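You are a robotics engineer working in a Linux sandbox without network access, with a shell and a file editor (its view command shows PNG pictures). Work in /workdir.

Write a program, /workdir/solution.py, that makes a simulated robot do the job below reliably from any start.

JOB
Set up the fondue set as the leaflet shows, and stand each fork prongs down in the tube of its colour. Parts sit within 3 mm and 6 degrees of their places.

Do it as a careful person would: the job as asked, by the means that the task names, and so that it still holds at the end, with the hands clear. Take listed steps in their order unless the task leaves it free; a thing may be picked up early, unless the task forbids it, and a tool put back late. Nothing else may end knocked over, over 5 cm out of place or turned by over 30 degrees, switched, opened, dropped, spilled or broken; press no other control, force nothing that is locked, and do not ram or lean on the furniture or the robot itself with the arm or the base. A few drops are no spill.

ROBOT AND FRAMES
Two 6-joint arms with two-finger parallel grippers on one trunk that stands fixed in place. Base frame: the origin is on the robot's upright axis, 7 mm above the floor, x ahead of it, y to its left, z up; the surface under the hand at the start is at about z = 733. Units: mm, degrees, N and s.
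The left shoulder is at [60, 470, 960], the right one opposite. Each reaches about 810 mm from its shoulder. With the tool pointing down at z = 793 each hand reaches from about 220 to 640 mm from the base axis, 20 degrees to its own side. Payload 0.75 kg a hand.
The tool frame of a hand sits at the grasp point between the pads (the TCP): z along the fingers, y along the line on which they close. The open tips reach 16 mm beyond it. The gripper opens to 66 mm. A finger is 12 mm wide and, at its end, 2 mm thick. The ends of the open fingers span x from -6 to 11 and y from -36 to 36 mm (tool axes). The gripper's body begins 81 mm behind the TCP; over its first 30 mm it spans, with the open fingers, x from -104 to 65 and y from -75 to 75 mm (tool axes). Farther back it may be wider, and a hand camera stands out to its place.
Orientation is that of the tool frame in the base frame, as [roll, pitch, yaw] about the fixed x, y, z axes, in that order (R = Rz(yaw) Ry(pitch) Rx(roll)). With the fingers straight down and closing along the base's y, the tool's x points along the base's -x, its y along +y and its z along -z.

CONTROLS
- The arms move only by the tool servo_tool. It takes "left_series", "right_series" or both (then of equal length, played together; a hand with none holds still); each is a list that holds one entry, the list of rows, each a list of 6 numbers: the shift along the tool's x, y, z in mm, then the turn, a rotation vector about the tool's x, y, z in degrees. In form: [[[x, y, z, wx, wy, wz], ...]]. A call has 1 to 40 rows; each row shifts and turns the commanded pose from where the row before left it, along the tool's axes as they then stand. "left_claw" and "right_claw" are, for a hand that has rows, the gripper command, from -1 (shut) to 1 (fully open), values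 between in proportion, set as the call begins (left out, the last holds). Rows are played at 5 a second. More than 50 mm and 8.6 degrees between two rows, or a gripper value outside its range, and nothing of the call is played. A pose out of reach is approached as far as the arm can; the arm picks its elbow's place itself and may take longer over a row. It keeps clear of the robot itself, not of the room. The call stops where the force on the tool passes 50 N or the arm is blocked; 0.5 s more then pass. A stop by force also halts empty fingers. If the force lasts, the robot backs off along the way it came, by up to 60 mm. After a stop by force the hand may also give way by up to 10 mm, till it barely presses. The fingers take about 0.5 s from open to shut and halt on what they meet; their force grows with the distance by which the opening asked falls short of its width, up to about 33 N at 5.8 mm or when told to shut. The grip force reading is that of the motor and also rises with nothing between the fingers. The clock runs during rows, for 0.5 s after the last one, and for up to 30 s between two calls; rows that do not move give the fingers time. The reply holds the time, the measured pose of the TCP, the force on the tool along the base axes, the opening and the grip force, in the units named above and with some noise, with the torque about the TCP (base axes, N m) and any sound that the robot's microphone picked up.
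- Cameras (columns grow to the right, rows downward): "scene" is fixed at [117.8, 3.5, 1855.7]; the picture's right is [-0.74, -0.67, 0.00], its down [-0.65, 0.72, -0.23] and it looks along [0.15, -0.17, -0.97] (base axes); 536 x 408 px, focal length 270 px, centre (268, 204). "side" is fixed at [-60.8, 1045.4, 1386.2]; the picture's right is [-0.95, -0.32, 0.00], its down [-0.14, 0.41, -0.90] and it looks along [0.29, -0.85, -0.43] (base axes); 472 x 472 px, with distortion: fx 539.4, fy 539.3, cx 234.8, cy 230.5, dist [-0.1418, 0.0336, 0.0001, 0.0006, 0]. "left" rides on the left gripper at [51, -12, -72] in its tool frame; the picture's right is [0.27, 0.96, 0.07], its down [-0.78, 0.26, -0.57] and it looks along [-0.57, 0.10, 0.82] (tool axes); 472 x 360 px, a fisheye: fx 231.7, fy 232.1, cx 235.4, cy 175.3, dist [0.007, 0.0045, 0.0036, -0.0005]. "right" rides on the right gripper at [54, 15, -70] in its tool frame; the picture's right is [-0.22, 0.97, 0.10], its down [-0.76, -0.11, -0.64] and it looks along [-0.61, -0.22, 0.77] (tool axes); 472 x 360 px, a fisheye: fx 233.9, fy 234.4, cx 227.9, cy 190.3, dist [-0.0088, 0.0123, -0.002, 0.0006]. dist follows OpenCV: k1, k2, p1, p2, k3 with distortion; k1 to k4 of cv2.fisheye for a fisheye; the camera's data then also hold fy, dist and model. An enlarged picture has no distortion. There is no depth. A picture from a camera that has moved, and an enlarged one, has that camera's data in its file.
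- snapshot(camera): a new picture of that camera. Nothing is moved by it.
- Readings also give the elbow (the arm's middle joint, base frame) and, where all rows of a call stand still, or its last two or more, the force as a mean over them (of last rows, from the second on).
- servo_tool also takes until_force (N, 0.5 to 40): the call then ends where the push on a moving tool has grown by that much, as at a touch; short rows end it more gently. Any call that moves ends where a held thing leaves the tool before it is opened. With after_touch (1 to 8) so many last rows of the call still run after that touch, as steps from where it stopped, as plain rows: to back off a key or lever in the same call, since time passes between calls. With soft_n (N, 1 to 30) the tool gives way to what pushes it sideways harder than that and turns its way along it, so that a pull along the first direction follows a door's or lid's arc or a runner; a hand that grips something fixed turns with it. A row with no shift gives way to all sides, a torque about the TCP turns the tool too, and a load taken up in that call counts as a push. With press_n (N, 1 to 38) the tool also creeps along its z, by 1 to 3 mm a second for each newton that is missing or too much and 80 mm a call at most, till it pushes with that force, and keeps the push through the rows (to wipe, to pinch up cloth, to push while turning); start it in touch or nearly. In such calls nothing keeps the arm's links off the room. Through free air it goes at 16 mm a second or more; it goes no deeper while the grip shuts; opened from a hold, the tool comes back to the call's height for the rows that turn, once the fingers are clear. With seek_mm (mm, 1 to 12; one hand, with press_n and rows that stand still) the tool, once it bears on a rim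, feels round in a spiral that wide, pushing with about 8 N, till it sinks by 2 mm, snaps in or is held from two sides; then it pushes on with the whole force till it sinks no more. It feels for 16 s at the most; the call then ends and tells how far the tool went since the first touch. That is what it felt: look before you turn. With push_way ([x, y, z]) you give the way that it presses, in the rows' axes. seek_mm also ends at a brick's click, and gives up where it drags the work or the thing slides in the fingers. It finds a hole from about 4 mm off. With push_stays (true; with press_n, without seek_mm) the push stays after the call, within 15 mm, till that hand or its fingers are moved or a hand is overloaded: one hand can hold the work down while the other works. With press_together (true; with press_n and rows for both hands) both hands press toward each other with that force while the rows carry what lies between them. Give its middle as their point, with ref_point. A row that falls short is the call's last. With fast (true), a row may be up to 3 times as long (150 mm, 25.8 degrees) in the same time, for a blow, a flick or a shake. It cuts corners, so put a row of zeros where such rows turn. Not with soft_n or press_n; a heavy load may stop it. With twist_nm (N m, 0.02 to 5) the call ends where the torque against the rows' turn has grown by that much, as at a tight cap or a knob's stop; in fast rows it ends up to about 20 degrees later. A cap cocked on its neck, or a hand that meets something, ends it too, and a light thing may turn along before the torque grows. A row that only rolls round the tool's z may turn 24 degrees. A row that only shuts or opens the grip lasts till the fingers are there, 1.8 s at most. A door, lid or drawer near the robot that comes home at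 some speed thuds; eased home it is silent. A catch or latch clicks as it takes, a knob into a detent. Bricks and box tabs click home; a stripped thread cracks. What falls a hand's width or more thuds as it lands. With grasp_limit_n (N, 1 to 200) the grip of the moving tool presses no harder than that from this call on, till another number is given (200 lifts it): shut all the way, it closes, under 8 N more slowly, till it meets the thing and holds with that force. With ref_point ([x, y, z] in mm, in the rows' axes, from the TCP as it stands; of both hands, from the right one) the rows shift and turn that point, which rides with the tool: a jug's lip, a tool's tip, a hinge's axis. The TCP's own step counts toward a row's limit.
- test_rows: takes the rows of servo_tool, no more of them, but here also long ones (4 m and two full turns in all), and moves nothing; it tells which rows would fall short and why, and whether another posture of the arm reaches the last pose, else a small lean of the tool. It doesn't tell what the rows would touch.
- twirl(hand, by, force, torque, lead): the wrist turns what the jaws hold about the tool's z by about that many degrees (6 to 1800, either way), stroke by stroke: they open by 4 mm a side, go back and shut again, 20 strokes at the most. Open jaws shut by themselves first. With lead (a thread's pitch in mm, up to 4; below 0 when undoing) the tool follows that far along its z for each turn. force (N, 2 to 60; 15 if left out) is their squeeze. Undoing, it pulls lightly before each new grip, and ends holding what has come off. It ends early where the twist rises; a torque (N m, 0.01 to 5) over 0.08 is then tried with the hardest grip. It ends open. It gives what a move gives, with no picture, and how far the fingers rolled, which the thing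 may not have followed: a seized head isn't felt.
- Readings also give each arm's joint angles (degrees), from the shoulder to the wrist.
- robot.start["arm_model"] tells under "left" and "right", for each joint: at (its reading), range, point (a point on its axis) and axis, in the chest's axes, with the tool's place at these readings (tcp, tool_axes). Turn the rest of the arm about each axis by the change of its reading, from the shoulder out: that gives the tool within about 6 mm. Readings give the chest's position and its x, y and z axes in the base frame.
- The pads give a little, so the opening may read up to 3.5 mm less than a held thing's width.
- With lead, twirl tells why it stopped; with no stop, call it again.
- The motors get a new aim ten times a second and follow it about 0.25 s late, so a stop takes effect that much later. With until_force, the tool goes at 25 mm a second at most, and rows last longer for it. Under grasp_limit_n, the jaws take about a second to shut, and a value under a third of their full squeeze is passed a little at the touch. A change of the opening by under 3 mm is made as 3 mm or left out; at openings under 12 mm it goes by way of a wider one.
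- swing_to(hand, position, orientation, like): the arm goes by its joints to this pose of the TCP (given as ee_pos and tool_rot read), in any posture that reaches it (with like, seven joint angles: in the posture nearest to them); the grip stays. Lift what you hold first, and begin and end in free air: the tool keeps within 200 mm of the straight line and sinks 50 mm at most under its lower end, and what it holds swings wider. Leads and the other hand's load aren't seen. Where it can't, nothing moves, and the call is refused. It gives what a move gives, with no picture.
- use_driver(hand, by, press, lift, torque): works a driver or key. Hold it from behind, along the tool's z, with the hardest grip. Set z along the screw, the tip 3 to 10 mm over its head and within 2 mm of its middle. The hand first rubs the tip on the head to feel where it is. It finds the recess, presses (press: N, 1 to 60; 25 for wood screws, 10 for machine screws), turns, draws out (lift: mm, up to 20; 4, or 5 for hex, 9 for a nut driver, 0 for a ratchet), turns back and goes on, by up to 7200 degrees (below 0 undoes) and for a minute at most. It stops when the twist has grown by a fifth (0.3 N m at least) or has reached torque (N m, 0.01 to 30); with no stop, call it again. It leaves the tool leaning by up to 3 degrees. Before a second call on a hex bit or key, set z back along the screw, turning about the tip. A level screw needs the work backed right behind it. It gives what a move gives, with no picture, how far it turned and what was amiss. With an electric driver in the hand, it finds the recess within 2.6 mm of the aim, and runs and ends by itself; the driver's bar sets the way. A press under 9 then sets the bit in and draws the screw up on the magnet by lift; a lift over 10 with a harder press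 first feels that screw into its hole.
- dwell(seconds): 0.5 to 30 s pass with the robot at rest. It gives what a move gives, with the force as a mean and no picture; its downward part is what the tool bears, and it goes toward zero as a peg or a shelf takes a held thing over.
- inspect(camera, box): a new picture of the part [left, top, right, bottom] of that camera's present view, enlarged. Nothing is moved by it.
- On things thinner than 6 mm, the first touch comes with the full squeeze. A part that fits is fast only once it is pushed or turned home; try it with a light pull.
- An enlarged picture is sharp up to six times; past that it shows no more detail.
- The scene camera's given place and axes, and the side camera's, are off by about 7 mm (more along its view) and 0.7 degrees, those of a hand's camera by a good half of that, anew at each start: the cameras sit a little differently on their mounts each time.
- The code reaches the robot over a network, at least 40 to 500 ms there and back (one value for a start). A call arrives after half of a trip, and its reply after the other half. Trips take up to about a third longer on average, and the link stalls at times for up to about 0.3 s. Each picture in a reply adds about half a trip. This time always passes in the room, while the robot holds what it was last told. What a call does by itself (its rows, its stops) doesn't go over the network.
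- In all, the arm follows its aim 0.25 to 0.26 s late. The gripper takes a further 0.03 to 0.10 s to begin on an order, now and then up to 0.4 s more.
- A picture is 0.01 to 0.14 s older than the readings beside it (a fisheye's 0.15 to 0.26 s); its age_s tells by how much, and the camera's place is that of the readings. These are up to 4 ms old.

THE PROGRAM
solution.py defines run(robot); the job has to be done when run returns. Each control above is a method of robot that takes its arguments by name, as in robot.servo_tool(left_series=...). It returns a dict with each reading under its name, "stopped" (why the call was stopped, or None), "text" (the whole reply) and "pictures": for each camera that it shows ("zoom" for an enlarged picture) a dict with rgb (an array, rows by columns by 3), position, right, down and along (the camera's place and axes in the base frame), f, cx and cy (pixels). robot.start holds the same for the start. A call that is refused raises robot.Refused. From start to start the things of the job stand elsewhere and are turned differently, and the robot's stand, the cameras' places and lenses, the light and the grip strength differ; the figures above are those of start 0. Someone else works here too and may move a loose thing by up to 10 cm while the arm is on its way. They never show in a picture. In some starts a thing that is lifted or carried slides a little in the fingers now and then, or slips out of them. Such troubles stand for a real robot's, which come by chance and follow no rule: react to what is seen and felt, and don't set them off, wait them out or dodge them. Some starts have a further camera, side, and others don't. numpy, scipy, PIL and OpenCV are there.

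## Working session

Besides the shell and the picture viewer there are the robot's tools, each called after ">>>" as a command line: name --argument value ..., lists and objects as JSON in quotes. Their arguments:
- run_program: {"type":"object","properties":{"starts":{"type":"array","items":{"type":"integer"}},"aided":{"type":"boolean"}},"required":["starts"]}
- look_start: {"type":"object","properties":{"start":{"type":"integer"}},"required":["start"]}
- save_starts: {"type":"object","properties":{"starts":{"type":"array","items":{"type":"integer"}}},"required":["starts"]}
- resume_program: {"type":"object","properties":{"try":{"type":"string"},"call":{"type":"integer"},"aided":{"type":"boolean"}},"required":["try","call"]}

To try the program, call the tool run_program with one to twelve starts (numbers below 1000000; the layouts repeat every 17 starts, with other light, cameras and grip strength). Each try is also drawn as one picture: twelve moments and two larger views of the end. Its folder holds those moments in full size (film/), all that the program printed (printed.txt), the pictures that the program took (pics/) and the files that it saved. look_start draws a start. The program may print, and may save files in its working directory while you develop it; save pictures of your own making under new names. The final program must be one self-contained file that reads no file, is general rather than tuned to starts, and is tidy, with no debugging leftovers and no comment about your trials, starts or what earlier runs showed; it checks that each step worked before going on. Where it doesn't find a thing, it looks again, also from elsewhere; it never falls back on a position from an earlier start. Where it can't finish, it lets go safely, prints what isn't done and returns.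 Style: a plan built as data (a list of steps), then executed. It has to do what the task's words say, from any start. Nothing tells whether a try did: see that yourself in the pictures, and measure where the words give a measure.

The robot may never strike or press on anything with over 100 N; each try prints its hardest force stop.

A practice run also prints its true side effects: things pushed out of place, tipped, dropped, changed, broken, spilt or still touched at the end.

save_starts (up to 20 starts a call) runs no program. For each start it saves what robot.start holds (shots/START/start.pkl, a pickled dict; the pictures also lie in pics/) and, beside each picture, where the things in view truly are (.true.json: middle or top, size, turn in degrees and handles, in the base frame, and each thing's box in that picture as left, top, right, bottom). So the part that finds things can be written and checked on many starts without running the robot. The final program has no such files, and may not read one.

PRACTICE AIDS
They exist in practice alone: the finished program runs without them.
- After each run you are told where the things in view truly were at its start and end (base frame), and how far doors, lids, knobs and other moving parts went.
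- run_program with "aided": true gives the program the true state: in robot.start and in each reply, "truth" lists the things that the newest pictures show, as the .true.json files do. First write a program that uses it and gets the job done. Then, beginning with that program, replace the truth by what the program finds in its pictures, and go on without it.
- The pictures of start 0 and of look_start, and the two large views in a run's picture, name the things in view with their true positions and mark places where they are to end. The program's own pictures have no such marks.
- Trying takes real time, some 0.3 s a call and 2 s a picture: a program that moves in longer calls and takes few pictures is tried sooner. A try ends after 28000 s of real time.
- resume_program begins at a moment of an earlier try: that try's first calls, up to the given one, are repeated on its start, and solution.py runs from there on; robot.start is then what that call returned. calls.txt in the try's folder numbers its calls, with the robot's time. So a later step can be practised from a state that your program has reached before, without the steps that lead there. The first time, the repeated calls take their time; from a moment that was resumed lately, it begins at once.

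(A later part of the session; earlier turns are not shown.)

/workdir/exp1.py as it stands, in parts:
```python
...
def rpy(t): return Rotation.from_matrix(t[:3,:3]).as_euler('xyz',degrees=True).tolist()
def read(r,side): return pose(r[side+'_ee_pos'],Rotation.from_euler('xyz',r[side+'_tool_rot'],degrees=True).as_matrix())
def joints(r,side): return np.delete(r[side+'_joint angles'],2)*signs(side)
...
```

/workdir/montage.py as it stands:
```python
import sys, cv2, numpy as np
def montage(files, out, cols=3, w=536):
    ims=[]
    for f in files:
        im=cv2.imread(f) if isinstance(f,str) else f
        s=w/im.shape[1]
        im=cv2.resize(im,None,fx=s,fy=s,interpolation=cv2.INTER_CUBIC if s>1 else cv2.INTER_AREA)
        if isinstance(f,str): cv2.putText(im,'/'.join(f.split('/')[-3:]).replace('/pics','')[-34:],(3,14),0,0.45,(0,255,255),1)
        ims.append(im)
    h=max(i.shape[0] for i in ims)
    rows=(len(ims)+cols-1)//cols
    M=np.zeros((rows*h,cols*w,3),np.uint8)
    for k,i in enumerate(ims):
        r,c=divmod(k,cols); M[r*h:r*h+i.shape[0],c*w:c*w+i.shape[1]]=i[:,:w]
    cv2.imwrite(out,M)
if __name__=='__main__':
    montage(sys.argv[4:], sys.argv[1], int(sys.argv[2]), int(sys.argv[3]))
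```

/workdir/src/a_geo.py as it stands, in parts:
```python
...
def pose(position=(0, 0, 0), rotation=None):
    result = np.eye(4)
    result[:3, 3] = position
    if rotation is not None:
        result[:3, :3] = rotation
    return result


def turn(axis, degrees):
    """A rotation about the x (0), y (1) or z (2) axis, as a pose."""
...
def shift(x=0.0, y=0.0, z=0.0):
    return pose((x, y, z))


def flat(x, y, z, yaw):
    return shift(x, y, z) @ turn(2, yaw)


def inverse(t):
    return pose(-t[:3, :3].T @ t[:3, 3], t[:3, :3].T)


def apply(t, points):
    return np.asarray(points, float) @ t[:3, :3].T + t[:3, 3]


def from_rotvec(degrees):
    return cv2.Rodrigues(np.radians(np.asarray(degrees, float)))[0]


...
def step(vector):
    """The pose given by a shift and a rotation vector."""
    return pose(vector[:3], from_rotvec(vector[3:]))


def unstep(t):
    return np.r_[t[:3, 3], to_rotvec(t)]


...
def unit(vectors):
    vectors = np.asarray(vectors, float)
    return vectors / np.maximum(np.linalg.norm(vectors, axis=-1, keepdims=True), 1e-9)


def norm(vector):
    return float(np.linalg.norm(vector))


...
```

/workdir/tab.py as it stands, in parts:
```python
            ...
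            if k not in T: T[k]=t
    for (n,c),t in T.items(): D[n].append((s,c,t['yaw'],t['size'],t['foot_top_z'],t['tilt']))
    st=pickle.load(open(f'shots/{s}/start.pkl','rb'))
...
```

```bash
cd /workdir; python3 - <<'EOF'
import pickle,cv2,numpy as np
from montage import montage
L=pickle.load(open('runs/006_start13/log.pkl','rb'))['log']
for i,e in enumerate(L): print(i,e['tag'],e['camera'],round(e['pic']['f']),e['pic']['rgb'].shape[:2],round(e['pic']['cx']),round(e['pic']['cy']),end=' | ')
im=lambda i:np.ascontiguousarray(L[i]['pic']['rgb'][...,::-1])
montage([im(i) for i in (8,9,10,11,30,31,33,34,36,37,39,40,43,44,47,50)],'v/m.png',4,400)
EOF
```

```text
0 slate slab scene 2164 (408, 536) 127 277 | 1 burner cup scene 3265 (408, 536) 101 -56 | 2 fuel paste tin scene 3265 (408, 536) -171 -176 | 3 burner cover scene 3265 (408, 536) 453 -64 | 4 iron ring scene 3265 (408, 536) 634 479 | 5 small caquelon scene 2599 (408, 536) -493 191 | 6 long fork scene 2832 (408, 536) 843 -47 | 7 leg block scene 3265 (408, 536) -455 -143 | 8 slate slab right 372 (472, 472) 202 428 | 9 slate slab right 371 (472, 472) 200 428 | 10 slate slab right 374 (472, 472) 224 425 | 11 slate slab right 374 (472, 472) 234 423 | 12 slate slab right 372 (472, 472) 206 427 | 13 slate slab right 371 (472, 472) 200 428 | 14 slate slab right 373 (472, 472) 220 425 | 15 slate slab right 373 (472, 472) 211 426 | 16 slate slab right 365 (472, 472) 177 430 | 17 slate slab right 373 (472, 472) 212 426 | 18 slate slab right 373 (472, 472) 218 425 | 19 slate slab right 373 (472, 472) 214 426 | 20 slate slab right 373 (472, 472) 216 426 | 21 slate slab right 373 (472, 472) 216 426 | 22 slate slab right 374 (472, 472) 222 425 | 23 slate slab right 373 (472, 472) 210 426 | 24 slate slab left 385 (472, 472) 321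 438 | 25 slate slab left 390 (472, 472) 338 423 | 26 slate slab left 389 (472, 472) 310 438 | 27 slate slab left 381 (472, 472) 331 438 | 28 slate slab left 386 (472, 472) 325 434 | 29 slate slab left 395 (472, 472) 291 437 | 30 burner cup right 513 (472, 472) 243 511 | 31 burner cup right 546 (472, 472) 248 484 | 32 burner cup right 511 (472, 472) 231 512 | 33 fuel paste tin right 784 (472, 472) 177 620 | 34 fuel paste tin right 794 (472, 472) 182 615 | 35 fuel paste tin right 800 (472, 472) 210 617 | 36 leg block right 518 (472, 472) 220 505 | 37 leg block right 527 (472, 472) 230 501 | 38 leg block right 529 (472, 472) 204 493 | 39 small caquelon right 397 (472, 472) 229 442 | 40 small caquelon right 397 (472, 472) 229 442 | 41 small caquelon right 395 (472, 472) 268 445 | 42 small caquelon right 396 (472, 472) 214 444 | 43 burner cover left 495 (472, 472) 321 504 | 44 burner cover left 490 (472, 472) 327 506 | 45 burner cover left 486 (472, 472) 306 515 | 46 iron ring left 426 (472, 472) 363 462 | 47 iron ring left 448 (472, 472) 330 452 | 48 iron ring left 424 (472, 472) 335 475 | 49 long fork left 391 (472, 472) 303 437 | 50 long fork left 394 (472, 472) 294 437 | 51 long fork left 389 (472, 472) 310 438 | 
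```

View /workdir/v/m.png

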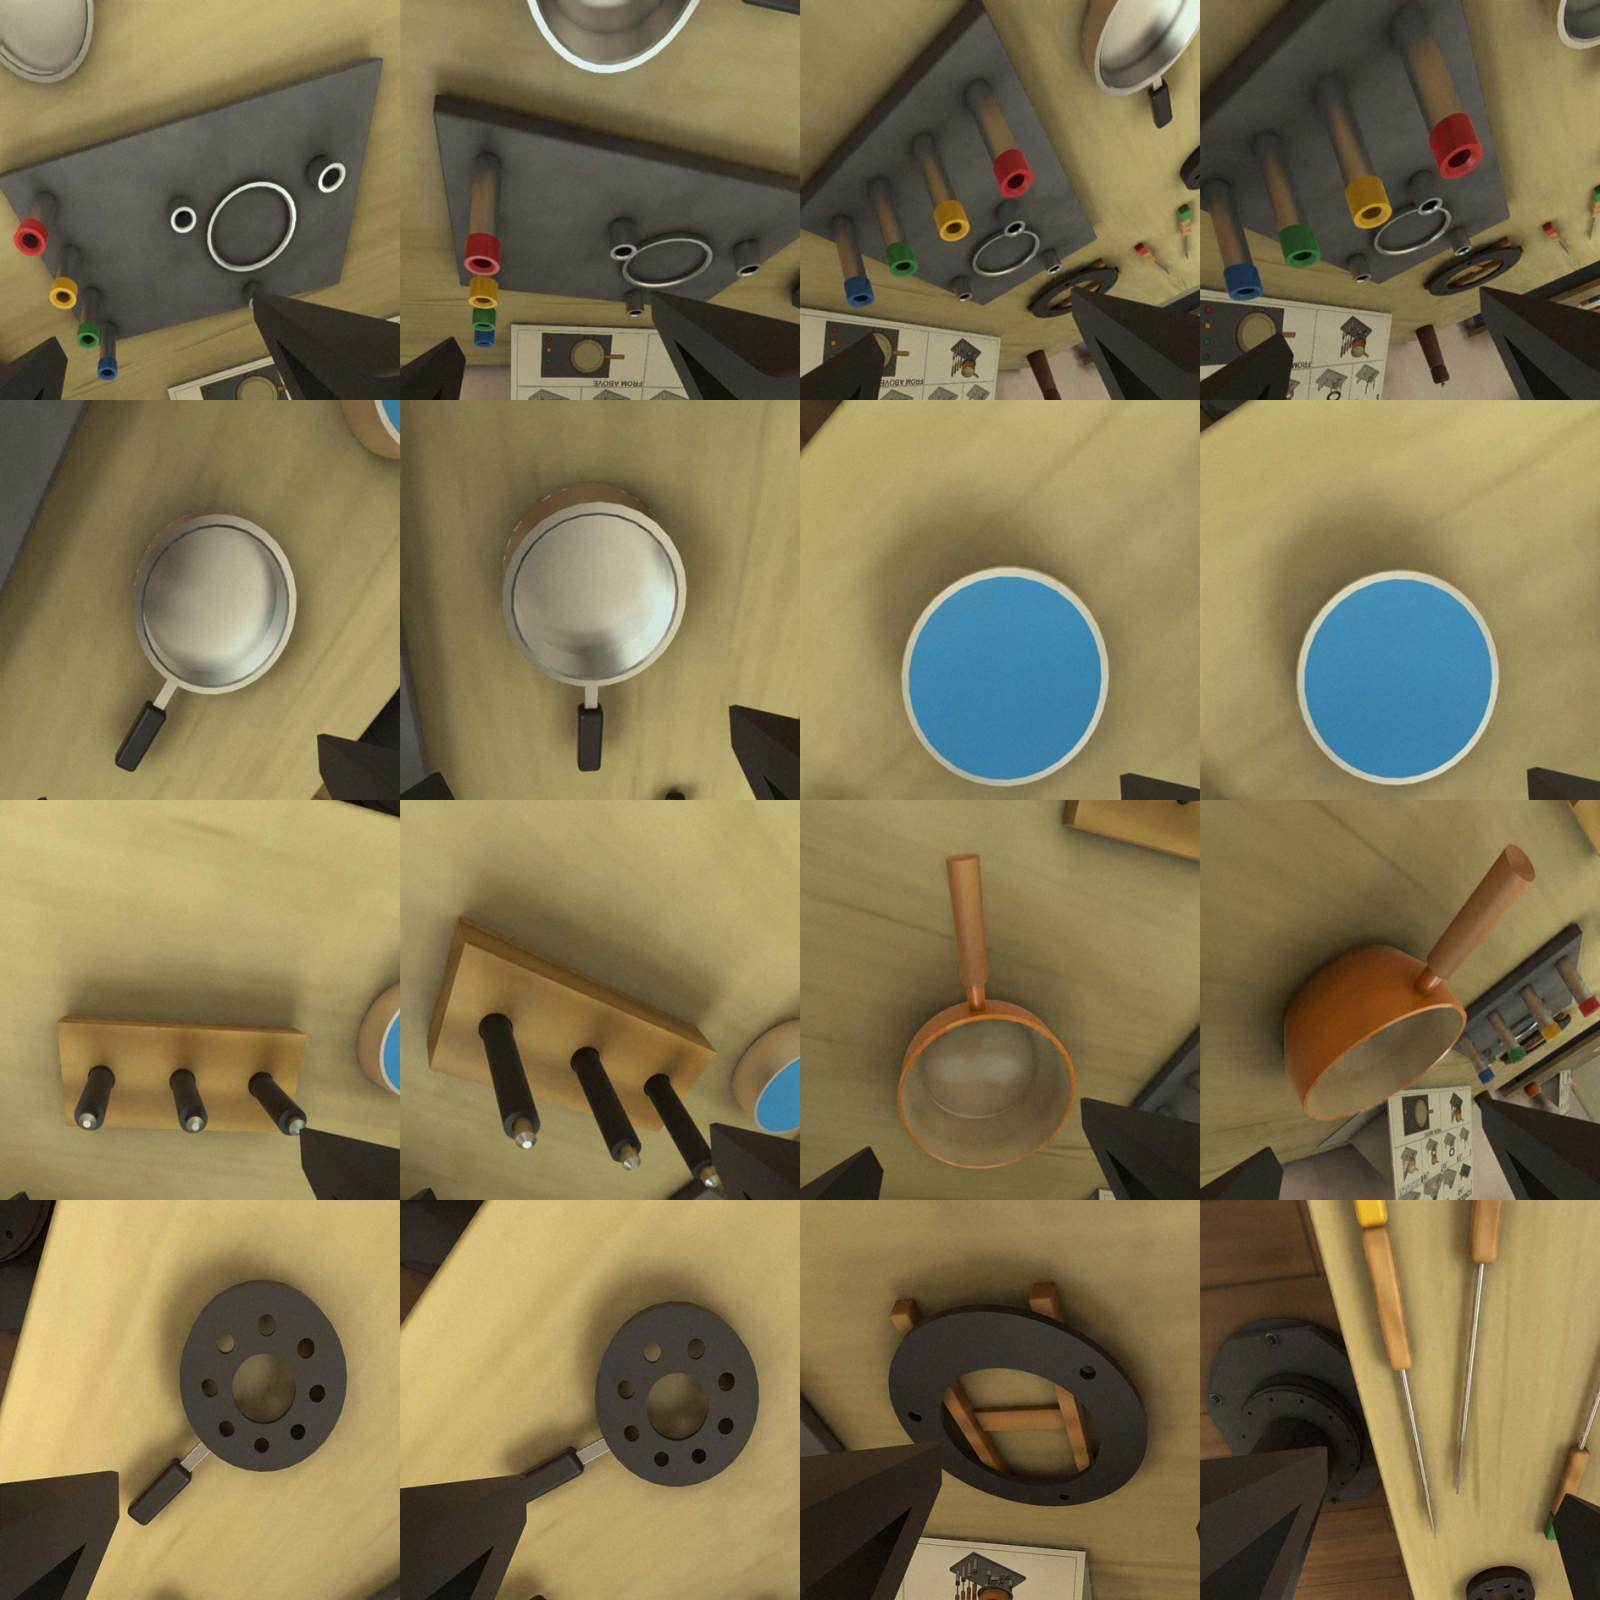

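```bash
cd /workdir; cat > ortho0.py <<'EOF'
import pickle,cv2,numpy as np
exec(open('src/a_geo.py').read())
from montage import montage
D=pickle.load(open('runs/006_start13/log.pkl','rb')); L=D['log']; T={t['name']:t for t in D['start']['truth']}
def ortho(e,c,yaw,z,half,n=520):
    p=e['pic']; C=pose(p['position'],np.c_[p['right'],p['down'],p['along']])
    g=np.linspace(-half,half,n); X,Y=np.meshgrid(g,-g)
    d=apply(inverse(C)@flat(c[0],c[1],z,yaw),np.stack([X,Y,0*X],-1))
    im=cv2.remap(np.ascontiguousarray(p['rgb'][...,::-1]),(d[...,0]/d[...,2]*p['f']+p['cx']).astype('f'),(d[...,1]/d[...,2]*p['f']+p['cy']).astype('f'),cv2.INTER_CUBIC)
    for k in range(-int(half//10),int(half//10)+1):
        u=int(round((k*10+half)/(2*half)*(n-1))); l=14 if k%5==0 else 6
        cv2.line(im,(u,0),(u,l),(0,0,255),1); cv2.line(im,(0,u),(l,u),(0,0,255),1)
    cv2.drawMarker(im,(n//2,n//2),(0,255,255),0,10)
    return im
ims=[]
for i,n,z,h in[(0,'slate slab',766,156),(1,'burner cup',756,78),(3,'burner cover',747,78),(4,'iron ring',751,104),(5,'small caquelon',801,130),(6,'long fork',744,130)]:
    ims.append(ortho(L[i],T[n]['centre'],T[n]['yaw'],z,h))
montage(ims,'v/m.png',3,520)
EOF
python3 ortho0.py
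```

```text
(no output)
```

View /workdir/v/m.png

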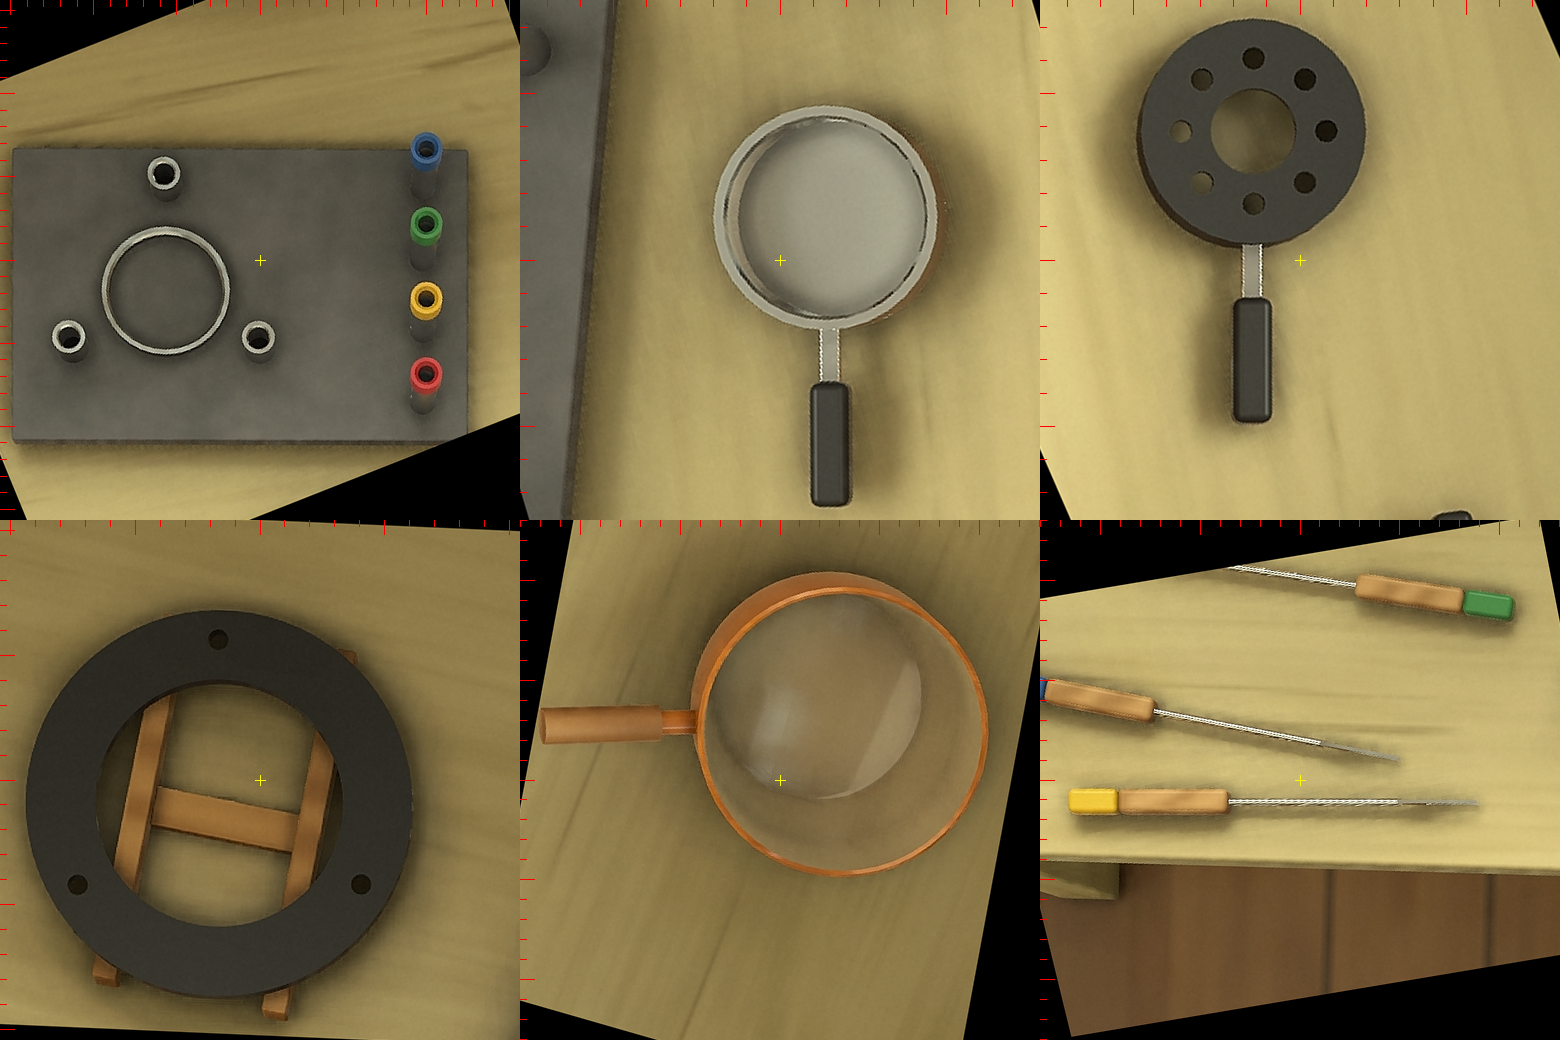

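```bash
cd /workdir; cat > src/b_shape.py <<'EOF'


# ---------------------------------------------------------------------------
# Shapes: solids, and the edges by which a camera sees them
# ---------------------------------------------------------------------------

def spread(length, spacing, least=2):
    count = int(np.clip(length / spacing, least, 160))
    return (np.arange(count) + 0.5) / count


class Round:
    """A cylinder or cone along the z of its frame, with an optional bore."""

    def __init__(self, at, z0, z1, r0, r1=None, bore=0.0, edges="top bottom flank bore"):
        self.at, self.back = at, inverse(at)
        self.z0, self.z1, self.r0, self.r1 = z0, z1, r0, r0 if r1 is None else r1
        self.bore, self.edges = bore, edges.split()
        self.middle = apply(at, [0, 0, (z0 + z1) / 2])
        self.radius = math.hypot((z1 - z0) / 2, max(self.r0, self.r1))

    def outline(self, eye, spacing):
        eye = apply(self.back, eye)
        circles = {"top": (self.z1, self.r1), "bottom": (self.z0, self.r0), "bore": (self.z1, self.bore)}
        found = []
        for name, (z, r) in circles.items():
            if name in self.edges and r > 0:
                a = 2 * np.pi * spread(2 * np.pi * r, spacing, 8)
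                found.append((np.c_[r * np.cos(a), r * np.sin(a), np.full_like(a, z)],
                              np.c_[-np.sin(a), np.cos(a), 0 * a]))
        away = math.hypot(eye[0], eye[1])
        level = self.r0 + (self.r1 - self.r0) * (eye[2] - self.z0) / (self.z1 - self.z0)
        if "flank" in self.edges and abs(level) < 0.95 * away:
            for sign in (-1, 1):
                a = math.atan2(eye[1], eye[0]) + sign * math.acos(level / away)
                low = np.array([self.r0 * math.cos(a), self.r0 * math.sin(a), self.z0])
                high = np.array([self.r1 * math.cos(a), self.r1 * math.sin(a), self.z1])
                share = spread(self.z1 - self.z0, spacing)[:, None]
                found.append((low + share * (high - low), np.tile(unit(high - low), (len(share), 1))))
        return [(apply(self.at, p), t @ self.at[:3, :3].T) for p, t in found]

    def hides(self, points, eye, margin):
        start = apply(self.back, points)
        ray = apply(self.back, eye) - start
        rise = np.where(np.abs(ray[:, 2]) < 1e-6, 1e-6, ray[:, 2])
        low, high = (self.z0 - margin - start[:, 2]) / rise, (self.z1 + margin - start[:, 2]) / rise
        enter, leave = np.maximum(np.minimum(low, high), 0), np.minimum(np.maximum(low, high), 1)
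        nearest = -(start[:, :2] * ray[:, :2]).sum(1) / np.maximum((ray[:, :2] ** 2).sum(1), 1e-9)
        probes = start + np.stack([enter, leave, np.clip(nearest, enter, leave)])[..., None] * ray
        r = np.hypot(probes[..., 0], probes[..., 1])
        wall = self.r0 + (self.r1 - self.r0) * (probes[..., 2] - self.z0) / (self.z1 - self.z0)
        hit = (enter < leave) & (r < wall + margin).any(0)
        return hit & (r[:2].max(0) > self.bore - margin) if self.bore else hit

    def distance(self, points):
        p = apply(self.back, points)
        r = np.hypot(p[..., 0], p[..., 1])
        share = np.clip((p[..., 2] - self.z0) / (self.z1 - self.z0), 0, 1)
        across = r - (self.r0 + (self.r1 - self.r0) * share)
        if self.bore:
            across = np.maximum(across, self.bore - r)
        along = np.maximum(self.z0 - p[..., 2], p[..., 2] - self.z1)
        return np.hypot(np.maximum(across, 0), np.maximum(along, 0)) + np.minimum(np.maximum(across, along), 0)


class Block:
    """A box between two corners; with a fillet, only its silhouette counts as an edge."""

    def __init__(self, low, high, at=np.eye(4), fillet=0.0, edges=True):
        self.at = at @ pose(np.add(low, high) / 2)
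        self.back, self.half = inverse(self.at), np.subtract(high, low) / 2
        self.fillet, self.edges = fillet, edges
        self.middle, self.radius = self.at[:3, 3], norm(self.half)

    def outline(self, eye, spacing):
        eye, core, found = apply(self.back, eye), self.half - self.fillet, []
        for k, si, sj in itertools.product(range(3) if self.edges else (), (-1, 1), (-1, 1)):
            i, j = (k + 1) % 3, (k + 2) % 3
            faces = int(si * eye[i] > self.half[i]) + int(sj * eye[j] > self.half[j])
            if faces == 0 or (faces == 2 and self.fillet):
                continue
            corner, tangent = np.zeros(3), np.eye(3)[k]
            corner[i], corner[j] = si * core[i], sj * core[j]
            outward = unit(np.cross(tangent, eye - corner))
            corner += self.fillet * outward * np.sign(si * outward[i] + sj * outward[j])
            along = (2 * spread(2 * core[k], spacing) - 1)[:, None] * core[k]
            found.append((apply(self.at, corner + along * tangent), np.tile(self.at[:3, k], (len(along), 1))))
        return found

    def hides(self, points, eye, margin):
        start = apply(self.back, points)
        ray = apply(self.back, eye) - start
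        ray = np.where(np.abs(ray) < 1e-6, 1e-6, ray)
        half = self.half + (margin if margin > 0 else margin - 0.35 * self.fillet)
        low, high = (-half - start) / ray, (half - start) / ray
        enter, leave = np.minimum(low, high).max(1), np.maximum(low, high).min(1)
        return (np.maximum(enter, 0) < np.minimum(leave, 1)) & bool(half.min() > 0)

    def distance(self, points):
        d = np.abs(apply(self.back, points)) - self.half
        return np.linalg.norm(np.maximum(d, 0), axis=-1) + np.minimum(d.max(-1), 0)


class Shape:
    def __init__(self, *solids):
        self.solids = solids
        self.middle = np.average([s.middle for s in solids], 0, [s.radius ** 2 for s in solids])
        self.radius = max(norm(s.middle - self.middle) + s.radius for s in solids)

    def outline(self, eye, spacing):
        """Points on the edges, their tangents, and the number of the edge of each point."""
        found = [edge for solid in self.solids for edge in solid.outline(eye, spacing)]
        numbers = np.concatenate([np.full(len(p), k) for k, (p, _) in enumerate(found)])
        return np.vstack([p for p, _ in found]), np.vstack([t for _, t in found]), numbers

    def hides(self, points, eye, margin=-0.25):
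        """Which points the shape, grown by the margin, hides from the eye."""
        hidden = np.zeros(len(points), bool)
        rays = unit(points - eye)
        for solid in self.solids:
            to_solid = solid.middle - eye
            near = to_solid @ to_solid - (rays @ to_solid) ** 2 < (solid.radius + 2 * abs(margin)) ** 2
            near &= ~hidden
            if near.any():
                hidden[near] = solid.hides(points[near], eye, margin)
        return hidden

    def distance(self, points):
        return np.min([solid.distance(points) for solid in self.solids], 0)


def polar(radius, degrees, z=0.0):
    return shift(radius * math.cos(math.radians(degrees)), radius * math.sin(math.radians(degrees)), z)
EOF
cat > src/d_view.py <<'EOF'


# ---------------------------------------------------------------------------
# Pictures: projecting edges into them and measuring where the edges lie
# ---------------------------------------------------------------------------

def camera_pose(picture):
    axes = np.c_[picture["right"], picture["down"], picture["along"]]
    u, _, v = np.linalg.svd(axes)
    return pose(picture["position"], u @ v)


class Image:
    """A picture without distortion."""

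    def __init__(self, picture):
        self.rgb = np.ascontiguousarray(picture["rgb"])
        self.f = float(picture["f"])
        self.centre = np.array([picture["cx"], picture["cy"]], float) - 0.5
        self.size = np.array(self.rgb.shape[1::-1])
        self.tones = np.log(self.rgb.astype(np.float32) + 30)
        self.blurred = {}

    def smooth(self, sigma):
        if sigma not in self.blurred:
            self.blurred[sigma] = cv2.GaussianBlur(self.tones, (0, 0), sigma)
        return self.blurred[sigma]

    def pixels(self, points):
        return points[..., :2] / np.maximum(points[..., 2:], 1e-3) * self.f + self.centre

    def contains(self, pixels, border=2):
        return ((pixels >= border) & (pixels <= self.size - 1 - border)).all(-1)

    def normals(self, points, tangents):
        """Unit normals of the projected edges, and the pixels that a millimetre of edge covers."""
        along = (tangents[:, :2] - points[:, :2] / points[:, 2:] * tangents[:, 2:]) / points[:, 2:] * self.f
        length = np.linalg.norm(along, axis=1)
        return np.c_[-along[:, 1], along[:, 0]] / np.maximum(length, 1e-9)[:, None], length

    def edges_across(self, pixels, normals, reach, blur, keep=4):
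        """The offsets along each normal at which edges lie, and their strengths from 0 to 1."""
        stride = max(0.5, 0.6 * blur)
        offsets = np.arange(-math.ceil(reach / stride) - 2, math.ceil(reach / stride) + 3) * stride
        tangents = np.c_[normals[:, 1], -normals[:, 0]]
        line = pixels[:, None] + offsets[None, :, None] * normals[:, None]
        side = 1.2 * blur * tangents[:, None]
        strips = [cv2.remap(self.smooth(blur), (line + k * side).astype(np.float32), None, cv2.INTER_CUBIC,
                            borderMode=cv2.BORDER_REPLICATE) for k in (-1, 0, 1)]
        across = np.linalg.norm(np.gradient(sum(strips) / 3, stride, axis=1), axis=2)
        along = np.linalg.norm(strips[2] - strips[0], axis=2) / (2.4 * blur)
        before, here, after = across[:, :-2], across[:, 1:-1], across[:, 2:]
        contrast = (np.maximum(here - 1.5 * along[:, 1:-1], 0) * math.hypot(blur, 0.8)) ** 2
        strength = contrast / (contrast + 0.05 ** 2) * (0.7 + 0.3 * contrast / (contrast + 0.2 ** 2))
        strength *= (here > before) & (here >= after) & self.contains(line[:, 1:-1], 1)
        peak = offsets[1:-1] + stride * 0.5 * (before - after) / np.minimum(before - 2 * here + after, -1e-9)
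        best = np.argsort(-strength * np.exp(-0.5 * (offsets[1:-1] / reach) ** 2), axis=1)[:, :keep]
        strength = np.take_along_axis(strength, best, 1)
        return np.where(strength > 0, np.take_along_axis(peak, best, 1), 0), strength


DIRECTIONS = 12


def edge_maps(tones, spread_px):
    """For each edge direction, how well each pixel serves as such an edge."""
    gx, gy = cv2.Scharr(tones, -1, 1, 0, scale=1 / 32), cv2.Scharr(tones, -1, 0, 1, scale=1 / 32)
    xx, yy, xy = (gx * gx).sum(2), (gy * gy).sum(2), (gx * gy).sum(2)
    power = np.hypot(xx - yy, 2 * xy)
    angle = 0.5 * np.arctan2(2 * xy, xx - yy)
    ridge = power / (cv2.dilate(power, np.ones((3, 3))) + 1e-9)
    strength = power / (power + 0.04 ** 2) * ridge
    maps = []
    for k in range(DIRECTIONS):
        single = (strength * np.cos(angle - k * np.pi / DIRECTIONS) ** 12).astype(np.float32)
        if spread_px:
            single = cv2.dilate(single, cv2.getStructuringElement(cv2.MORPH_ELLIPSE, (2 * spread_px + 1,) * 2))
        maps.append(cv2.GaussianBlur(single, (0, 0), 0.8))
    return maps


def match_edges(maps, pixels, normals, weights, low, size):
    """The mean edge response of the points, shifted over a window of this size from the shift low on."""
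    total = np.zeros(size[::-1], np.float32)
    bins = np.round(np.arctan2(normals[:, 1], normals[:, 0]) / np.pi * DIRECTIONS).astype(int) % DIRECTIONS
    height, width = maps[0].shape
    for (x, y), k, weight in zip(np.round(pixels + low).astype(int).tolist(), bins.tolist(), weights.tolist()):
        x0, y0, x1, y1 = max(x, 0), max(y, 0), min(x + size[0], width), min(y + size[1], height)
        if x0 < x1 and y0 < y1:
            total[y0 - y:y1 - y, x0 - x:x1 - x] += weight * maps[k][y0:y1, x0:x1]
    return total / max(float(weights.sum()), 1e-9)
EOF
cat > shapes_dev.py <<'EOF'
I4=np.eye(4)
P0=dict(sl_h=12,seat_x=-45,seat_r=38.5,seat_in=35.3,seat_h=6,so_R=66,so_r=10,so_in=6.5,so_h=20,tu_x=112,tu_y=22.5,tu_Y=67.5,tu_r=8,tu_in=5.5,col_r=9.5,col_z=73,tu_top=87,
 cup_in=30.5,cup_h=22,cs_z=16,cs_t=1.5,cs_w=3,cg_0=50,cg_z=16,cg_t=5,cg_w=6,
 cv_h=13,cv_in=13,cv_R=22,cv_r=3.4,vs_z=10,vs_t=1.5,vs_w=3,vg_0=50,vg_z=10,vg_t=5,vg_w=6,
 tin_r=29.5,tin_h=28,tin_b=27.3,
 leg_sh=80,pin_r=3.2,pin_z=85.5,pin_t=1.5,leg_r=6,leg_top=89,
 rg_in=49,rg_R=66,rg_r=4,
 pot_h=60,pot_r=72,pot_in=68.5,pot_b=50,pot_m=66,pot_mz=22,pot_u=71,pot_uz=42,ph_z=50,ph_a=7,ph_r=9,ph_0=20,ph_1=84,pn_r=6,
 fk_cap=180,fk_w=125,fk_r=2,fk_p=40,fk_f=2)
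def make(P):
    g=type('g',(),P); S={}
    S['slate slab']=Shape(Block((-140,-90,0),(140,90,g.sl_h)),
        Round(shift(g.seat_x),g.sl_h,g.sl_h+g.seat_h,g.seat_r,bore=g.seat_in,edges='top bore'),
        *[Round(shift(g.seat_x)@polar(g.so_R,a),g.sl_h,g.sl_h+g.so_h,g.so_r,bore=g.so_in,edges='top bore flank') for a in(90,210,330)],
        *[s for y in(-g.tu_Y,-g.tu_y,g.tu_y,g.tu_Y) for s in(Round(shift(g.tu_x,y),g.sl_h,g.col_z,g.tu_r,edges='flank'),Round(shift(g.tu_x,y),g.col_z,g.tu_top,g.col_r,bore=g.tu_in))])
    S['burner cup']=Shape(Round(I4,0,g.cup_h,34,bore=g.cup_in),Block((-g.cs_w,-g.cg_0,g.cs_z-g.cs_t),(g.cs_w,-34,g.cs_z+g.cs_t)),Block((-g.cg_w,-88,g.cg_z-g.cg_t),(g.cg_w,-g.cg_0,g.cg_z+g.cg_t),fillet=2))
    S['burner cover']=Shape(Round(I4,0,g.cv_h,34,edges='top bottom flank'),Round(I4,g.cv_h-1,g.cv_h,g.cv_in,edges='top'),*[Round(polar(g.cv_R,a),g.cv_h-1,g.cv_h,g.cv_r,edges='top') for a in range(0,360,45)],
        Block((-g.vs_w,-g.vg_0,g.vs_z-g.vs_t),(g.vs_w,-34,g.vs_z+g.vs_t)),Block((-g.vg_w,-88,g.vg_z-g.vg_t),(g.vg_w,-g.vg_0,g.vg_z+g.vg_t),fillet=2))
    S['fuel paste tin']=Shape(Round(I4,0,g.tin_h,g.tin_r),Round(I4,g.tin_h-1,g.tin_h,g.tin_b,edges='top'))
    leg=lambda at:[Round(at,0,g.leg_sh,g.leg_r),Round(at,g.leg_sh,g.pin_z,g.pin_r,edges='flank'),Round(at,g.pin_z,g.leg_top,g.pin_r,g.pin_t,edges='top flank')]
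    S['leg block']=Shape(Block((-62,-26,0),(62,26,25),fillet=0),*[s for x in(-42,0,42) for s in leg(shift(x,0,5))])
    S['iron ring']=Shape(Round(I4,0,5,78,bore=g.rg_in),*[Round(polar(g.rg_R,a),4,5,g.rg_r,edges='top') for a in(90,210,330)])
    h=shift(-70,0,g.ph_z)@turn(1,-90+g.ph_a)
    S['small caquelon']=Shape(Round(I4,0,g.pot_mz,g.pot_b,g.pot_m,edges='bottom flank'),Round(I4,g.pot_mz,g.pot_uz,g.pot_m,g.pot_u,edges='flank'),Round(I4,g.pot_uz,g.pot_h,g.pot_u,g.pot_r,bore=g.pot_in,edges='top bore flank'),
        Round(h,0,g.ph_0,g.pn_r,edges='flank'),Round(h,g.ph_0,g.ph_1,g.ph_r))
    S['long fork']=Shape(Block((-6,-6,g.fk_cap),(6,6,205),fillet=g.fk_f),Block((-6,-6,g.fk_w),(6,6,g.fk_cap),fillet=g.fk_f),Round(I4,g.fk_p,g.fk_w,g.fk_r,edges='flank'))
    return S
EOF
cat > calib1.py <<'EOF'
import pickle,sys,os
for f in('src/a_geo.py','src/b_shape.py','src/d_view.py','shapes_dev.py'): exec(open(f).read())
from montage import montage
from scipy.optimize import least_squares
def read(r,side): return pose(r[side+'_ee_pos'],Rotation.from_euler('xyz',r[side+'_tool_rot'],degrees=True).as_matrix())
def true_pose(t):
    T=flat(*t['centre'][:2],t['foot_top_z'][0],t['yaw'])
    off={'burner cup':(0,27),'burner cover':(0,27),'small caquelon':(41.5,0)}.get(t['name'],(0,0))
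    if t['name']=='long fork': return flat(*t['centre'],t['yaw'])@turn(1,-90)@shift(z=-102.5)
    return T@shift(*off)
def visible(im,shape,rel,px=4):
    eye=inverse(rel)[:3,3]; sp=px*norm(eye-shape.middle)/im.f
    p,t,k=shape.outline(eye,sp); q=apply(rel,p); ok=(q[:,2]>10)&im.contains(im.pixels(q))&~shape.hides(p,eye)
    return p[ok],t[ok],k[ok],sp,ok
def coarse(im,shape,rel,reach=70):
    p,t,k,sp,_=visible(im,shape,rel,6); maps=edge_maps(cv2.resize(im.smooth(1.2),None,fx=.5,fy=.5,interpolation=cv2.INTER_AREA),1)
    c=apply(rel,p).mean(0); best=(-1,)
    for a in(-6,-3,0,3,6):
      for s in(-.04,0,.04):
        D=pose(c*s,from_rotvec(unit(c)*a)); r=D@rel; q=apply(r,p); n,l=im.normals(q,t@r[:3,:3].T)
        m=match_edges(maps,im.pixels(q)/2,n,np.minimum(1,l*sp/6),-reach//2,(reach+1,reach+1)); y,x=np.unravel_index(m.argmax(),m.shape)
        if m.max()>best[0]: best=(m.max(),r,(np.array([x,y])+(-reach//2))*2)
    c=unit(c); c2=unit(np.r_[c[:2]/c[2]+best[2]/im.f,1]); ax=np.cross(c,c2)
    return pose(rotation=from_rotvec(np.degrees(ax)))@best[1],best[0]
def refine(im,shape,rel,sig=(8,5,3,2,1.3,1,1),prior=(8,8,8,3,3,3)):
    rel0=rel
    for s in sig:
        p,t,k,sp,_=visible(im,shape,rel); q=apply(rel,p); n,l=im.normals(q,t@rel[:3,:3].T); w0=np.minimum(1,l*sp/4)
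        d,st=im.edges_across(im.pixels(q),n,2.5*s+1,1.5 if s>4 else .8)
        g=np.c_[n,-(n*q[:,:2]).sum(1)/q[:,2]]*im.f/q[:,2:]@rel[:3,:3]; J=np.c_[g,np.radians(np.cross(p,g))]
        x=np.zeros(6); e0=unstep(inverse(rel0)@rel); L=np.diag(1/np.array(prior,float)**2)
        for it in range(5):
            r=d-(J@x)[:,None]; w=st*np.exp(-.5*(r/s)**2); w=w/(w.sum(1,keepdims=True)+.15)*w0[:,None]/s**2
            x=np.linalg.solve(J.T@(J*w.sum(1)[:,None])+L,J.T@(w*d).sum(1)-L@e0)
        rel=rel@step(x)
    r=d-(J@x)[:,None]
    return rel,float(((st*np.exp(-.5*(r/1.2)**2)).max(1)*w0).sum()/w0.sum())
def draw(im,shape,rel,k=2):
    out=cv2.resize(im.rgb[...,::-1],None,fx=k,fy=k,interpolation=cv2.INTER_CUBIC); p=visible(im,shape,rel)[0]
    for u in (im.pixels(apply(rel,p))+.5)*k-.5: cv2.circle(out,tuple(np.round(u*8).astype(int).tolist()),6,(255,0,255),-1,cv2.LINE_AA,3)
    return out
def load(run):
    D=pickle.load(open(run+'/log.pkl','rb')); T={t['name']:t for t in D['start']['truth']}; V=[]
    for i,e in enumerate(D['log']):
        e['im']=Image(e['pic']); e['T']=true_pose(T[e['tag']]); e['C']=camera_pose(e['pic']); e['rel']=inverse(e['C'])@e['T']; e['run']=run; e['i']=i; V.append(e)
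    return V
if __name__=='__main__':
    S=make(P0); V=load('runs/006_start13')+load('runs/006_start4')
    for e in V:
        sh=S[e['tag']]; e['rel'],c=coarse(e['im'],sh,e['rel'],110); e['rel'],e['score']=refine(e['im'],sh,e['rel'])
        if e['camera']!='scene':
            tool=read(e['read'],e['camera']); true=e['T']@inverse(e['rel'])@inverse(e['C'])@tool
            print(e['i'],e['tag'][:10],e['camera'],'%.2f %.2f'%(c,e['score']),np.round(unstep(inverse(tool)@true),1))
        else: print(e['i'],e['tag'][:10],'%.2f %.2f'%(c,e['score']))
    pickle.dump([(e['rel'],e['score']) for e in V],open('v/rel.pkl','wb'))
    montage([draw(V[i]['im'],S[V[i]['tag']],V[i]['rel']) for i in(8,10,31,37,40,44)],'v/m.png',3,600)
EOF
time python3 calib1.py | head -64
```

```text
0 slate slab 0.69 0.61
1 burner cup 0.72 0.69
2 fuel paste 0.85 0.90
3 burner cov 0.76 0.81
4 iron ring 0.76 0.60
5 small caqu 0.67 0.66
6 long fork 0.67 0.33
7 leg block 0.67 0.74
8 slate slab right 0.57 0.45 [ 4.4 -5.6 -0.4  0.6  4.8  0.5]
9 slate slab right 0.48 0.41 [  5.7 -13.1   2.3   2.7   4.4   2.4]
10 slate slab right 0.53 0.43 [ 1.1  0.1 -7.7 -2.4  0.2  2. ]
11 slate slab right 0.49 0.43 [-1.3 -2.9 -7.8 -1.9 -0.9  2.1]
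12 slate slab right 0.50 0.47 [ 1.6 -8.   8.2  3.7  3.   0.1]
13 slate slab right 0.47 0.38 [  5.5 -11.2   5.1   2.5   4.8   0.5]
14 slate slab right 0.48 0.46 [ -3.9  -2.4 -11.3  -1.5  -1.8   1.7]
15 slate slab right 0.48 0.46 [ 7.  -5.5 -2.3 -1.5  4.8 -0.3]
16 slate slab right 0.46 0.40 [ 1.2 -8.7  2.6  4.2  3.3  1.8]
17 slate slab right 0.54 0.45 [ 7.7 -6.   0.3 -1.1  4.5  0.7]
18 slate slab right 0.50 0.42 [-0.5 -0.7 -5.7 -2.1  0.1  2.4]
19 slate slab right 0.49 0.47 [  6.6 -13.7   3.3   2.8   4.4   2. ]
20 slate slab right 0.55 0.46 [ 5.  -6.8  0.6 -0.2  5.  -0.8]
21 slate slab right 0.44 0.43 [ 11.1 -12.6   1.6   0.9   4.9   2.5]
22 slate slab right 0.48 0.44 [ 9.5 -5.2  0.1 -2.4  4.3  1.2]
23 slate slab right 0.53 0.49 [  7.6 -11.6   9.9   2.8   3.9   0.4]
24 slate slab left 0.49 0.39 [-0.3 -2.3  0.7  0.5 -0.7  0.5]
25 slate slab left 0.48 0.40 [-0.   2.1  2.8  0.  -1.5  0.6]
26 slate slab left 0.50 0.40 [ 2.1  1.6  2.6 -1.1 -1.3  0.9]
27 slate slab left 0.54 0.42 [ 0.4 -0.6  0.3  0.6 -0.4  0.1]
28 slate slab left 0.49 0.42 [-0.   1.7  2.2 -0.1 -1.5  0.6]
29 slate slab left 0.57 0.49 [ 1.3  1.1  0.6 -1.1 -0.2  0.6]
30 burner cup right 0.60 0.64 [14.6  7.9 -5.8 -1.6 -2.9  1. ]
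31 burner cup right 0.54 0.59 [10.8  0.3 -6.8 -3.6 -0.6  1.8]
32 burner cup right 0.58 0.67 [17.4  5.8 -5.  -2.1 -1.5  0.9]
33 fuel paste right 0.52 0.87 [  9.8   0.2 -10.2   0.2   3.9   6. ]
34 fuel paste right 0.49 0.90 [  6.9  -0.4 -10.8  -1.6   4.7   2.6]
35 fuel paste right 0.50 0.86 [12.2 -1.6 -8.5 -3.2  2.1 -0.7]
36 leg block right 0.49 0.59 [ 7.1  1.8 -5.  -3.6  3.   1.6]
37 leg block right 0.56 0.66 [ 1.6  1.7 -4.4 -3.5 -0.3  2.4]
38 leg block right 0.53 0.63 [ 6.2  2.  -3.6 -2.6  3.5  2.2]
39 small caqu right 0.69 0.55 [-0.2  1.6  7.9 -4.3  1.3  0.8]
40 small caqu right 0.57 0.44 [-4.2  5.4  4.3  0.5 -4.1  2.1]
41 small caqu right 0.59 0.57 [ 1.5 -3.2  5.  -1.6 -3.1  1.4]
42 small caqu right 0.62 0.47 [ 0.1  1.8  7.8 -3.3  3.4  1.1]
43 burner cov left 0.68 0.76 [-1.4  3.   1.3  0.8 -2.1  0.6]
44 burner cov left 0.71 0.75 [-1.9  1.1  1.4  0.5 -1.8  0.4]
45 burner cov left 0.68 0.79 [-1.3  3.1  0.1  0.  -2.5  0.8]
46 iron ring left 0.70 0.66 [-0.1  1.1 -1.   0.8 -0.   0.8]
47 iron ring left 0.60 0.68 [-3.1  1.7 -1.3 -0.  -1.   0.8]
48 iron ring left 0.76 0.66 [-0.6  1.  -0.9  0.9 -0.4  0.9]
49 long fork left 0.71 0.50 [-4.5  0.7 -3.  -1.5  0.8  1.1]
50 long fork left 0.74 0.48 [-4.8 -5.6 -5.5 -3.9  0.3  1.5]
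51 long fork left 0.70 0.51 [10.1 11.2 -8.8  3.4 -5.   1.7]
0 slate slab 0.74 0.61
1 burner cup 0.78 0.76
2 fuel paste 0.85 0.85
3 burner cov 0.75 0.81
4 iron ring 0.70 0.62
5 small caqu 0.71 0.64
6 long fork 0.75 0.61
7 leg block 0.67 0.76
8 slate slab right 0.56 0.47 [ 4.4  1.8 -2.9 -3.3  1.5 -2.3]
9 slate slab right 0.54 0.48 [ 9.9  3.4 -6.2 -1.8  2.7 -1.3]
10 slate slab right 0.56 0.45 [ 4.2  1.6 -1.7 -3.6  2.2 -2.9]
11 slate slab right 0.59 0.54 [-6.7 -1.2 -5.2  0.2 -3.4 -3.5]
real	0m14.152s
user	0m12.927s
sys	0m1.290s
```

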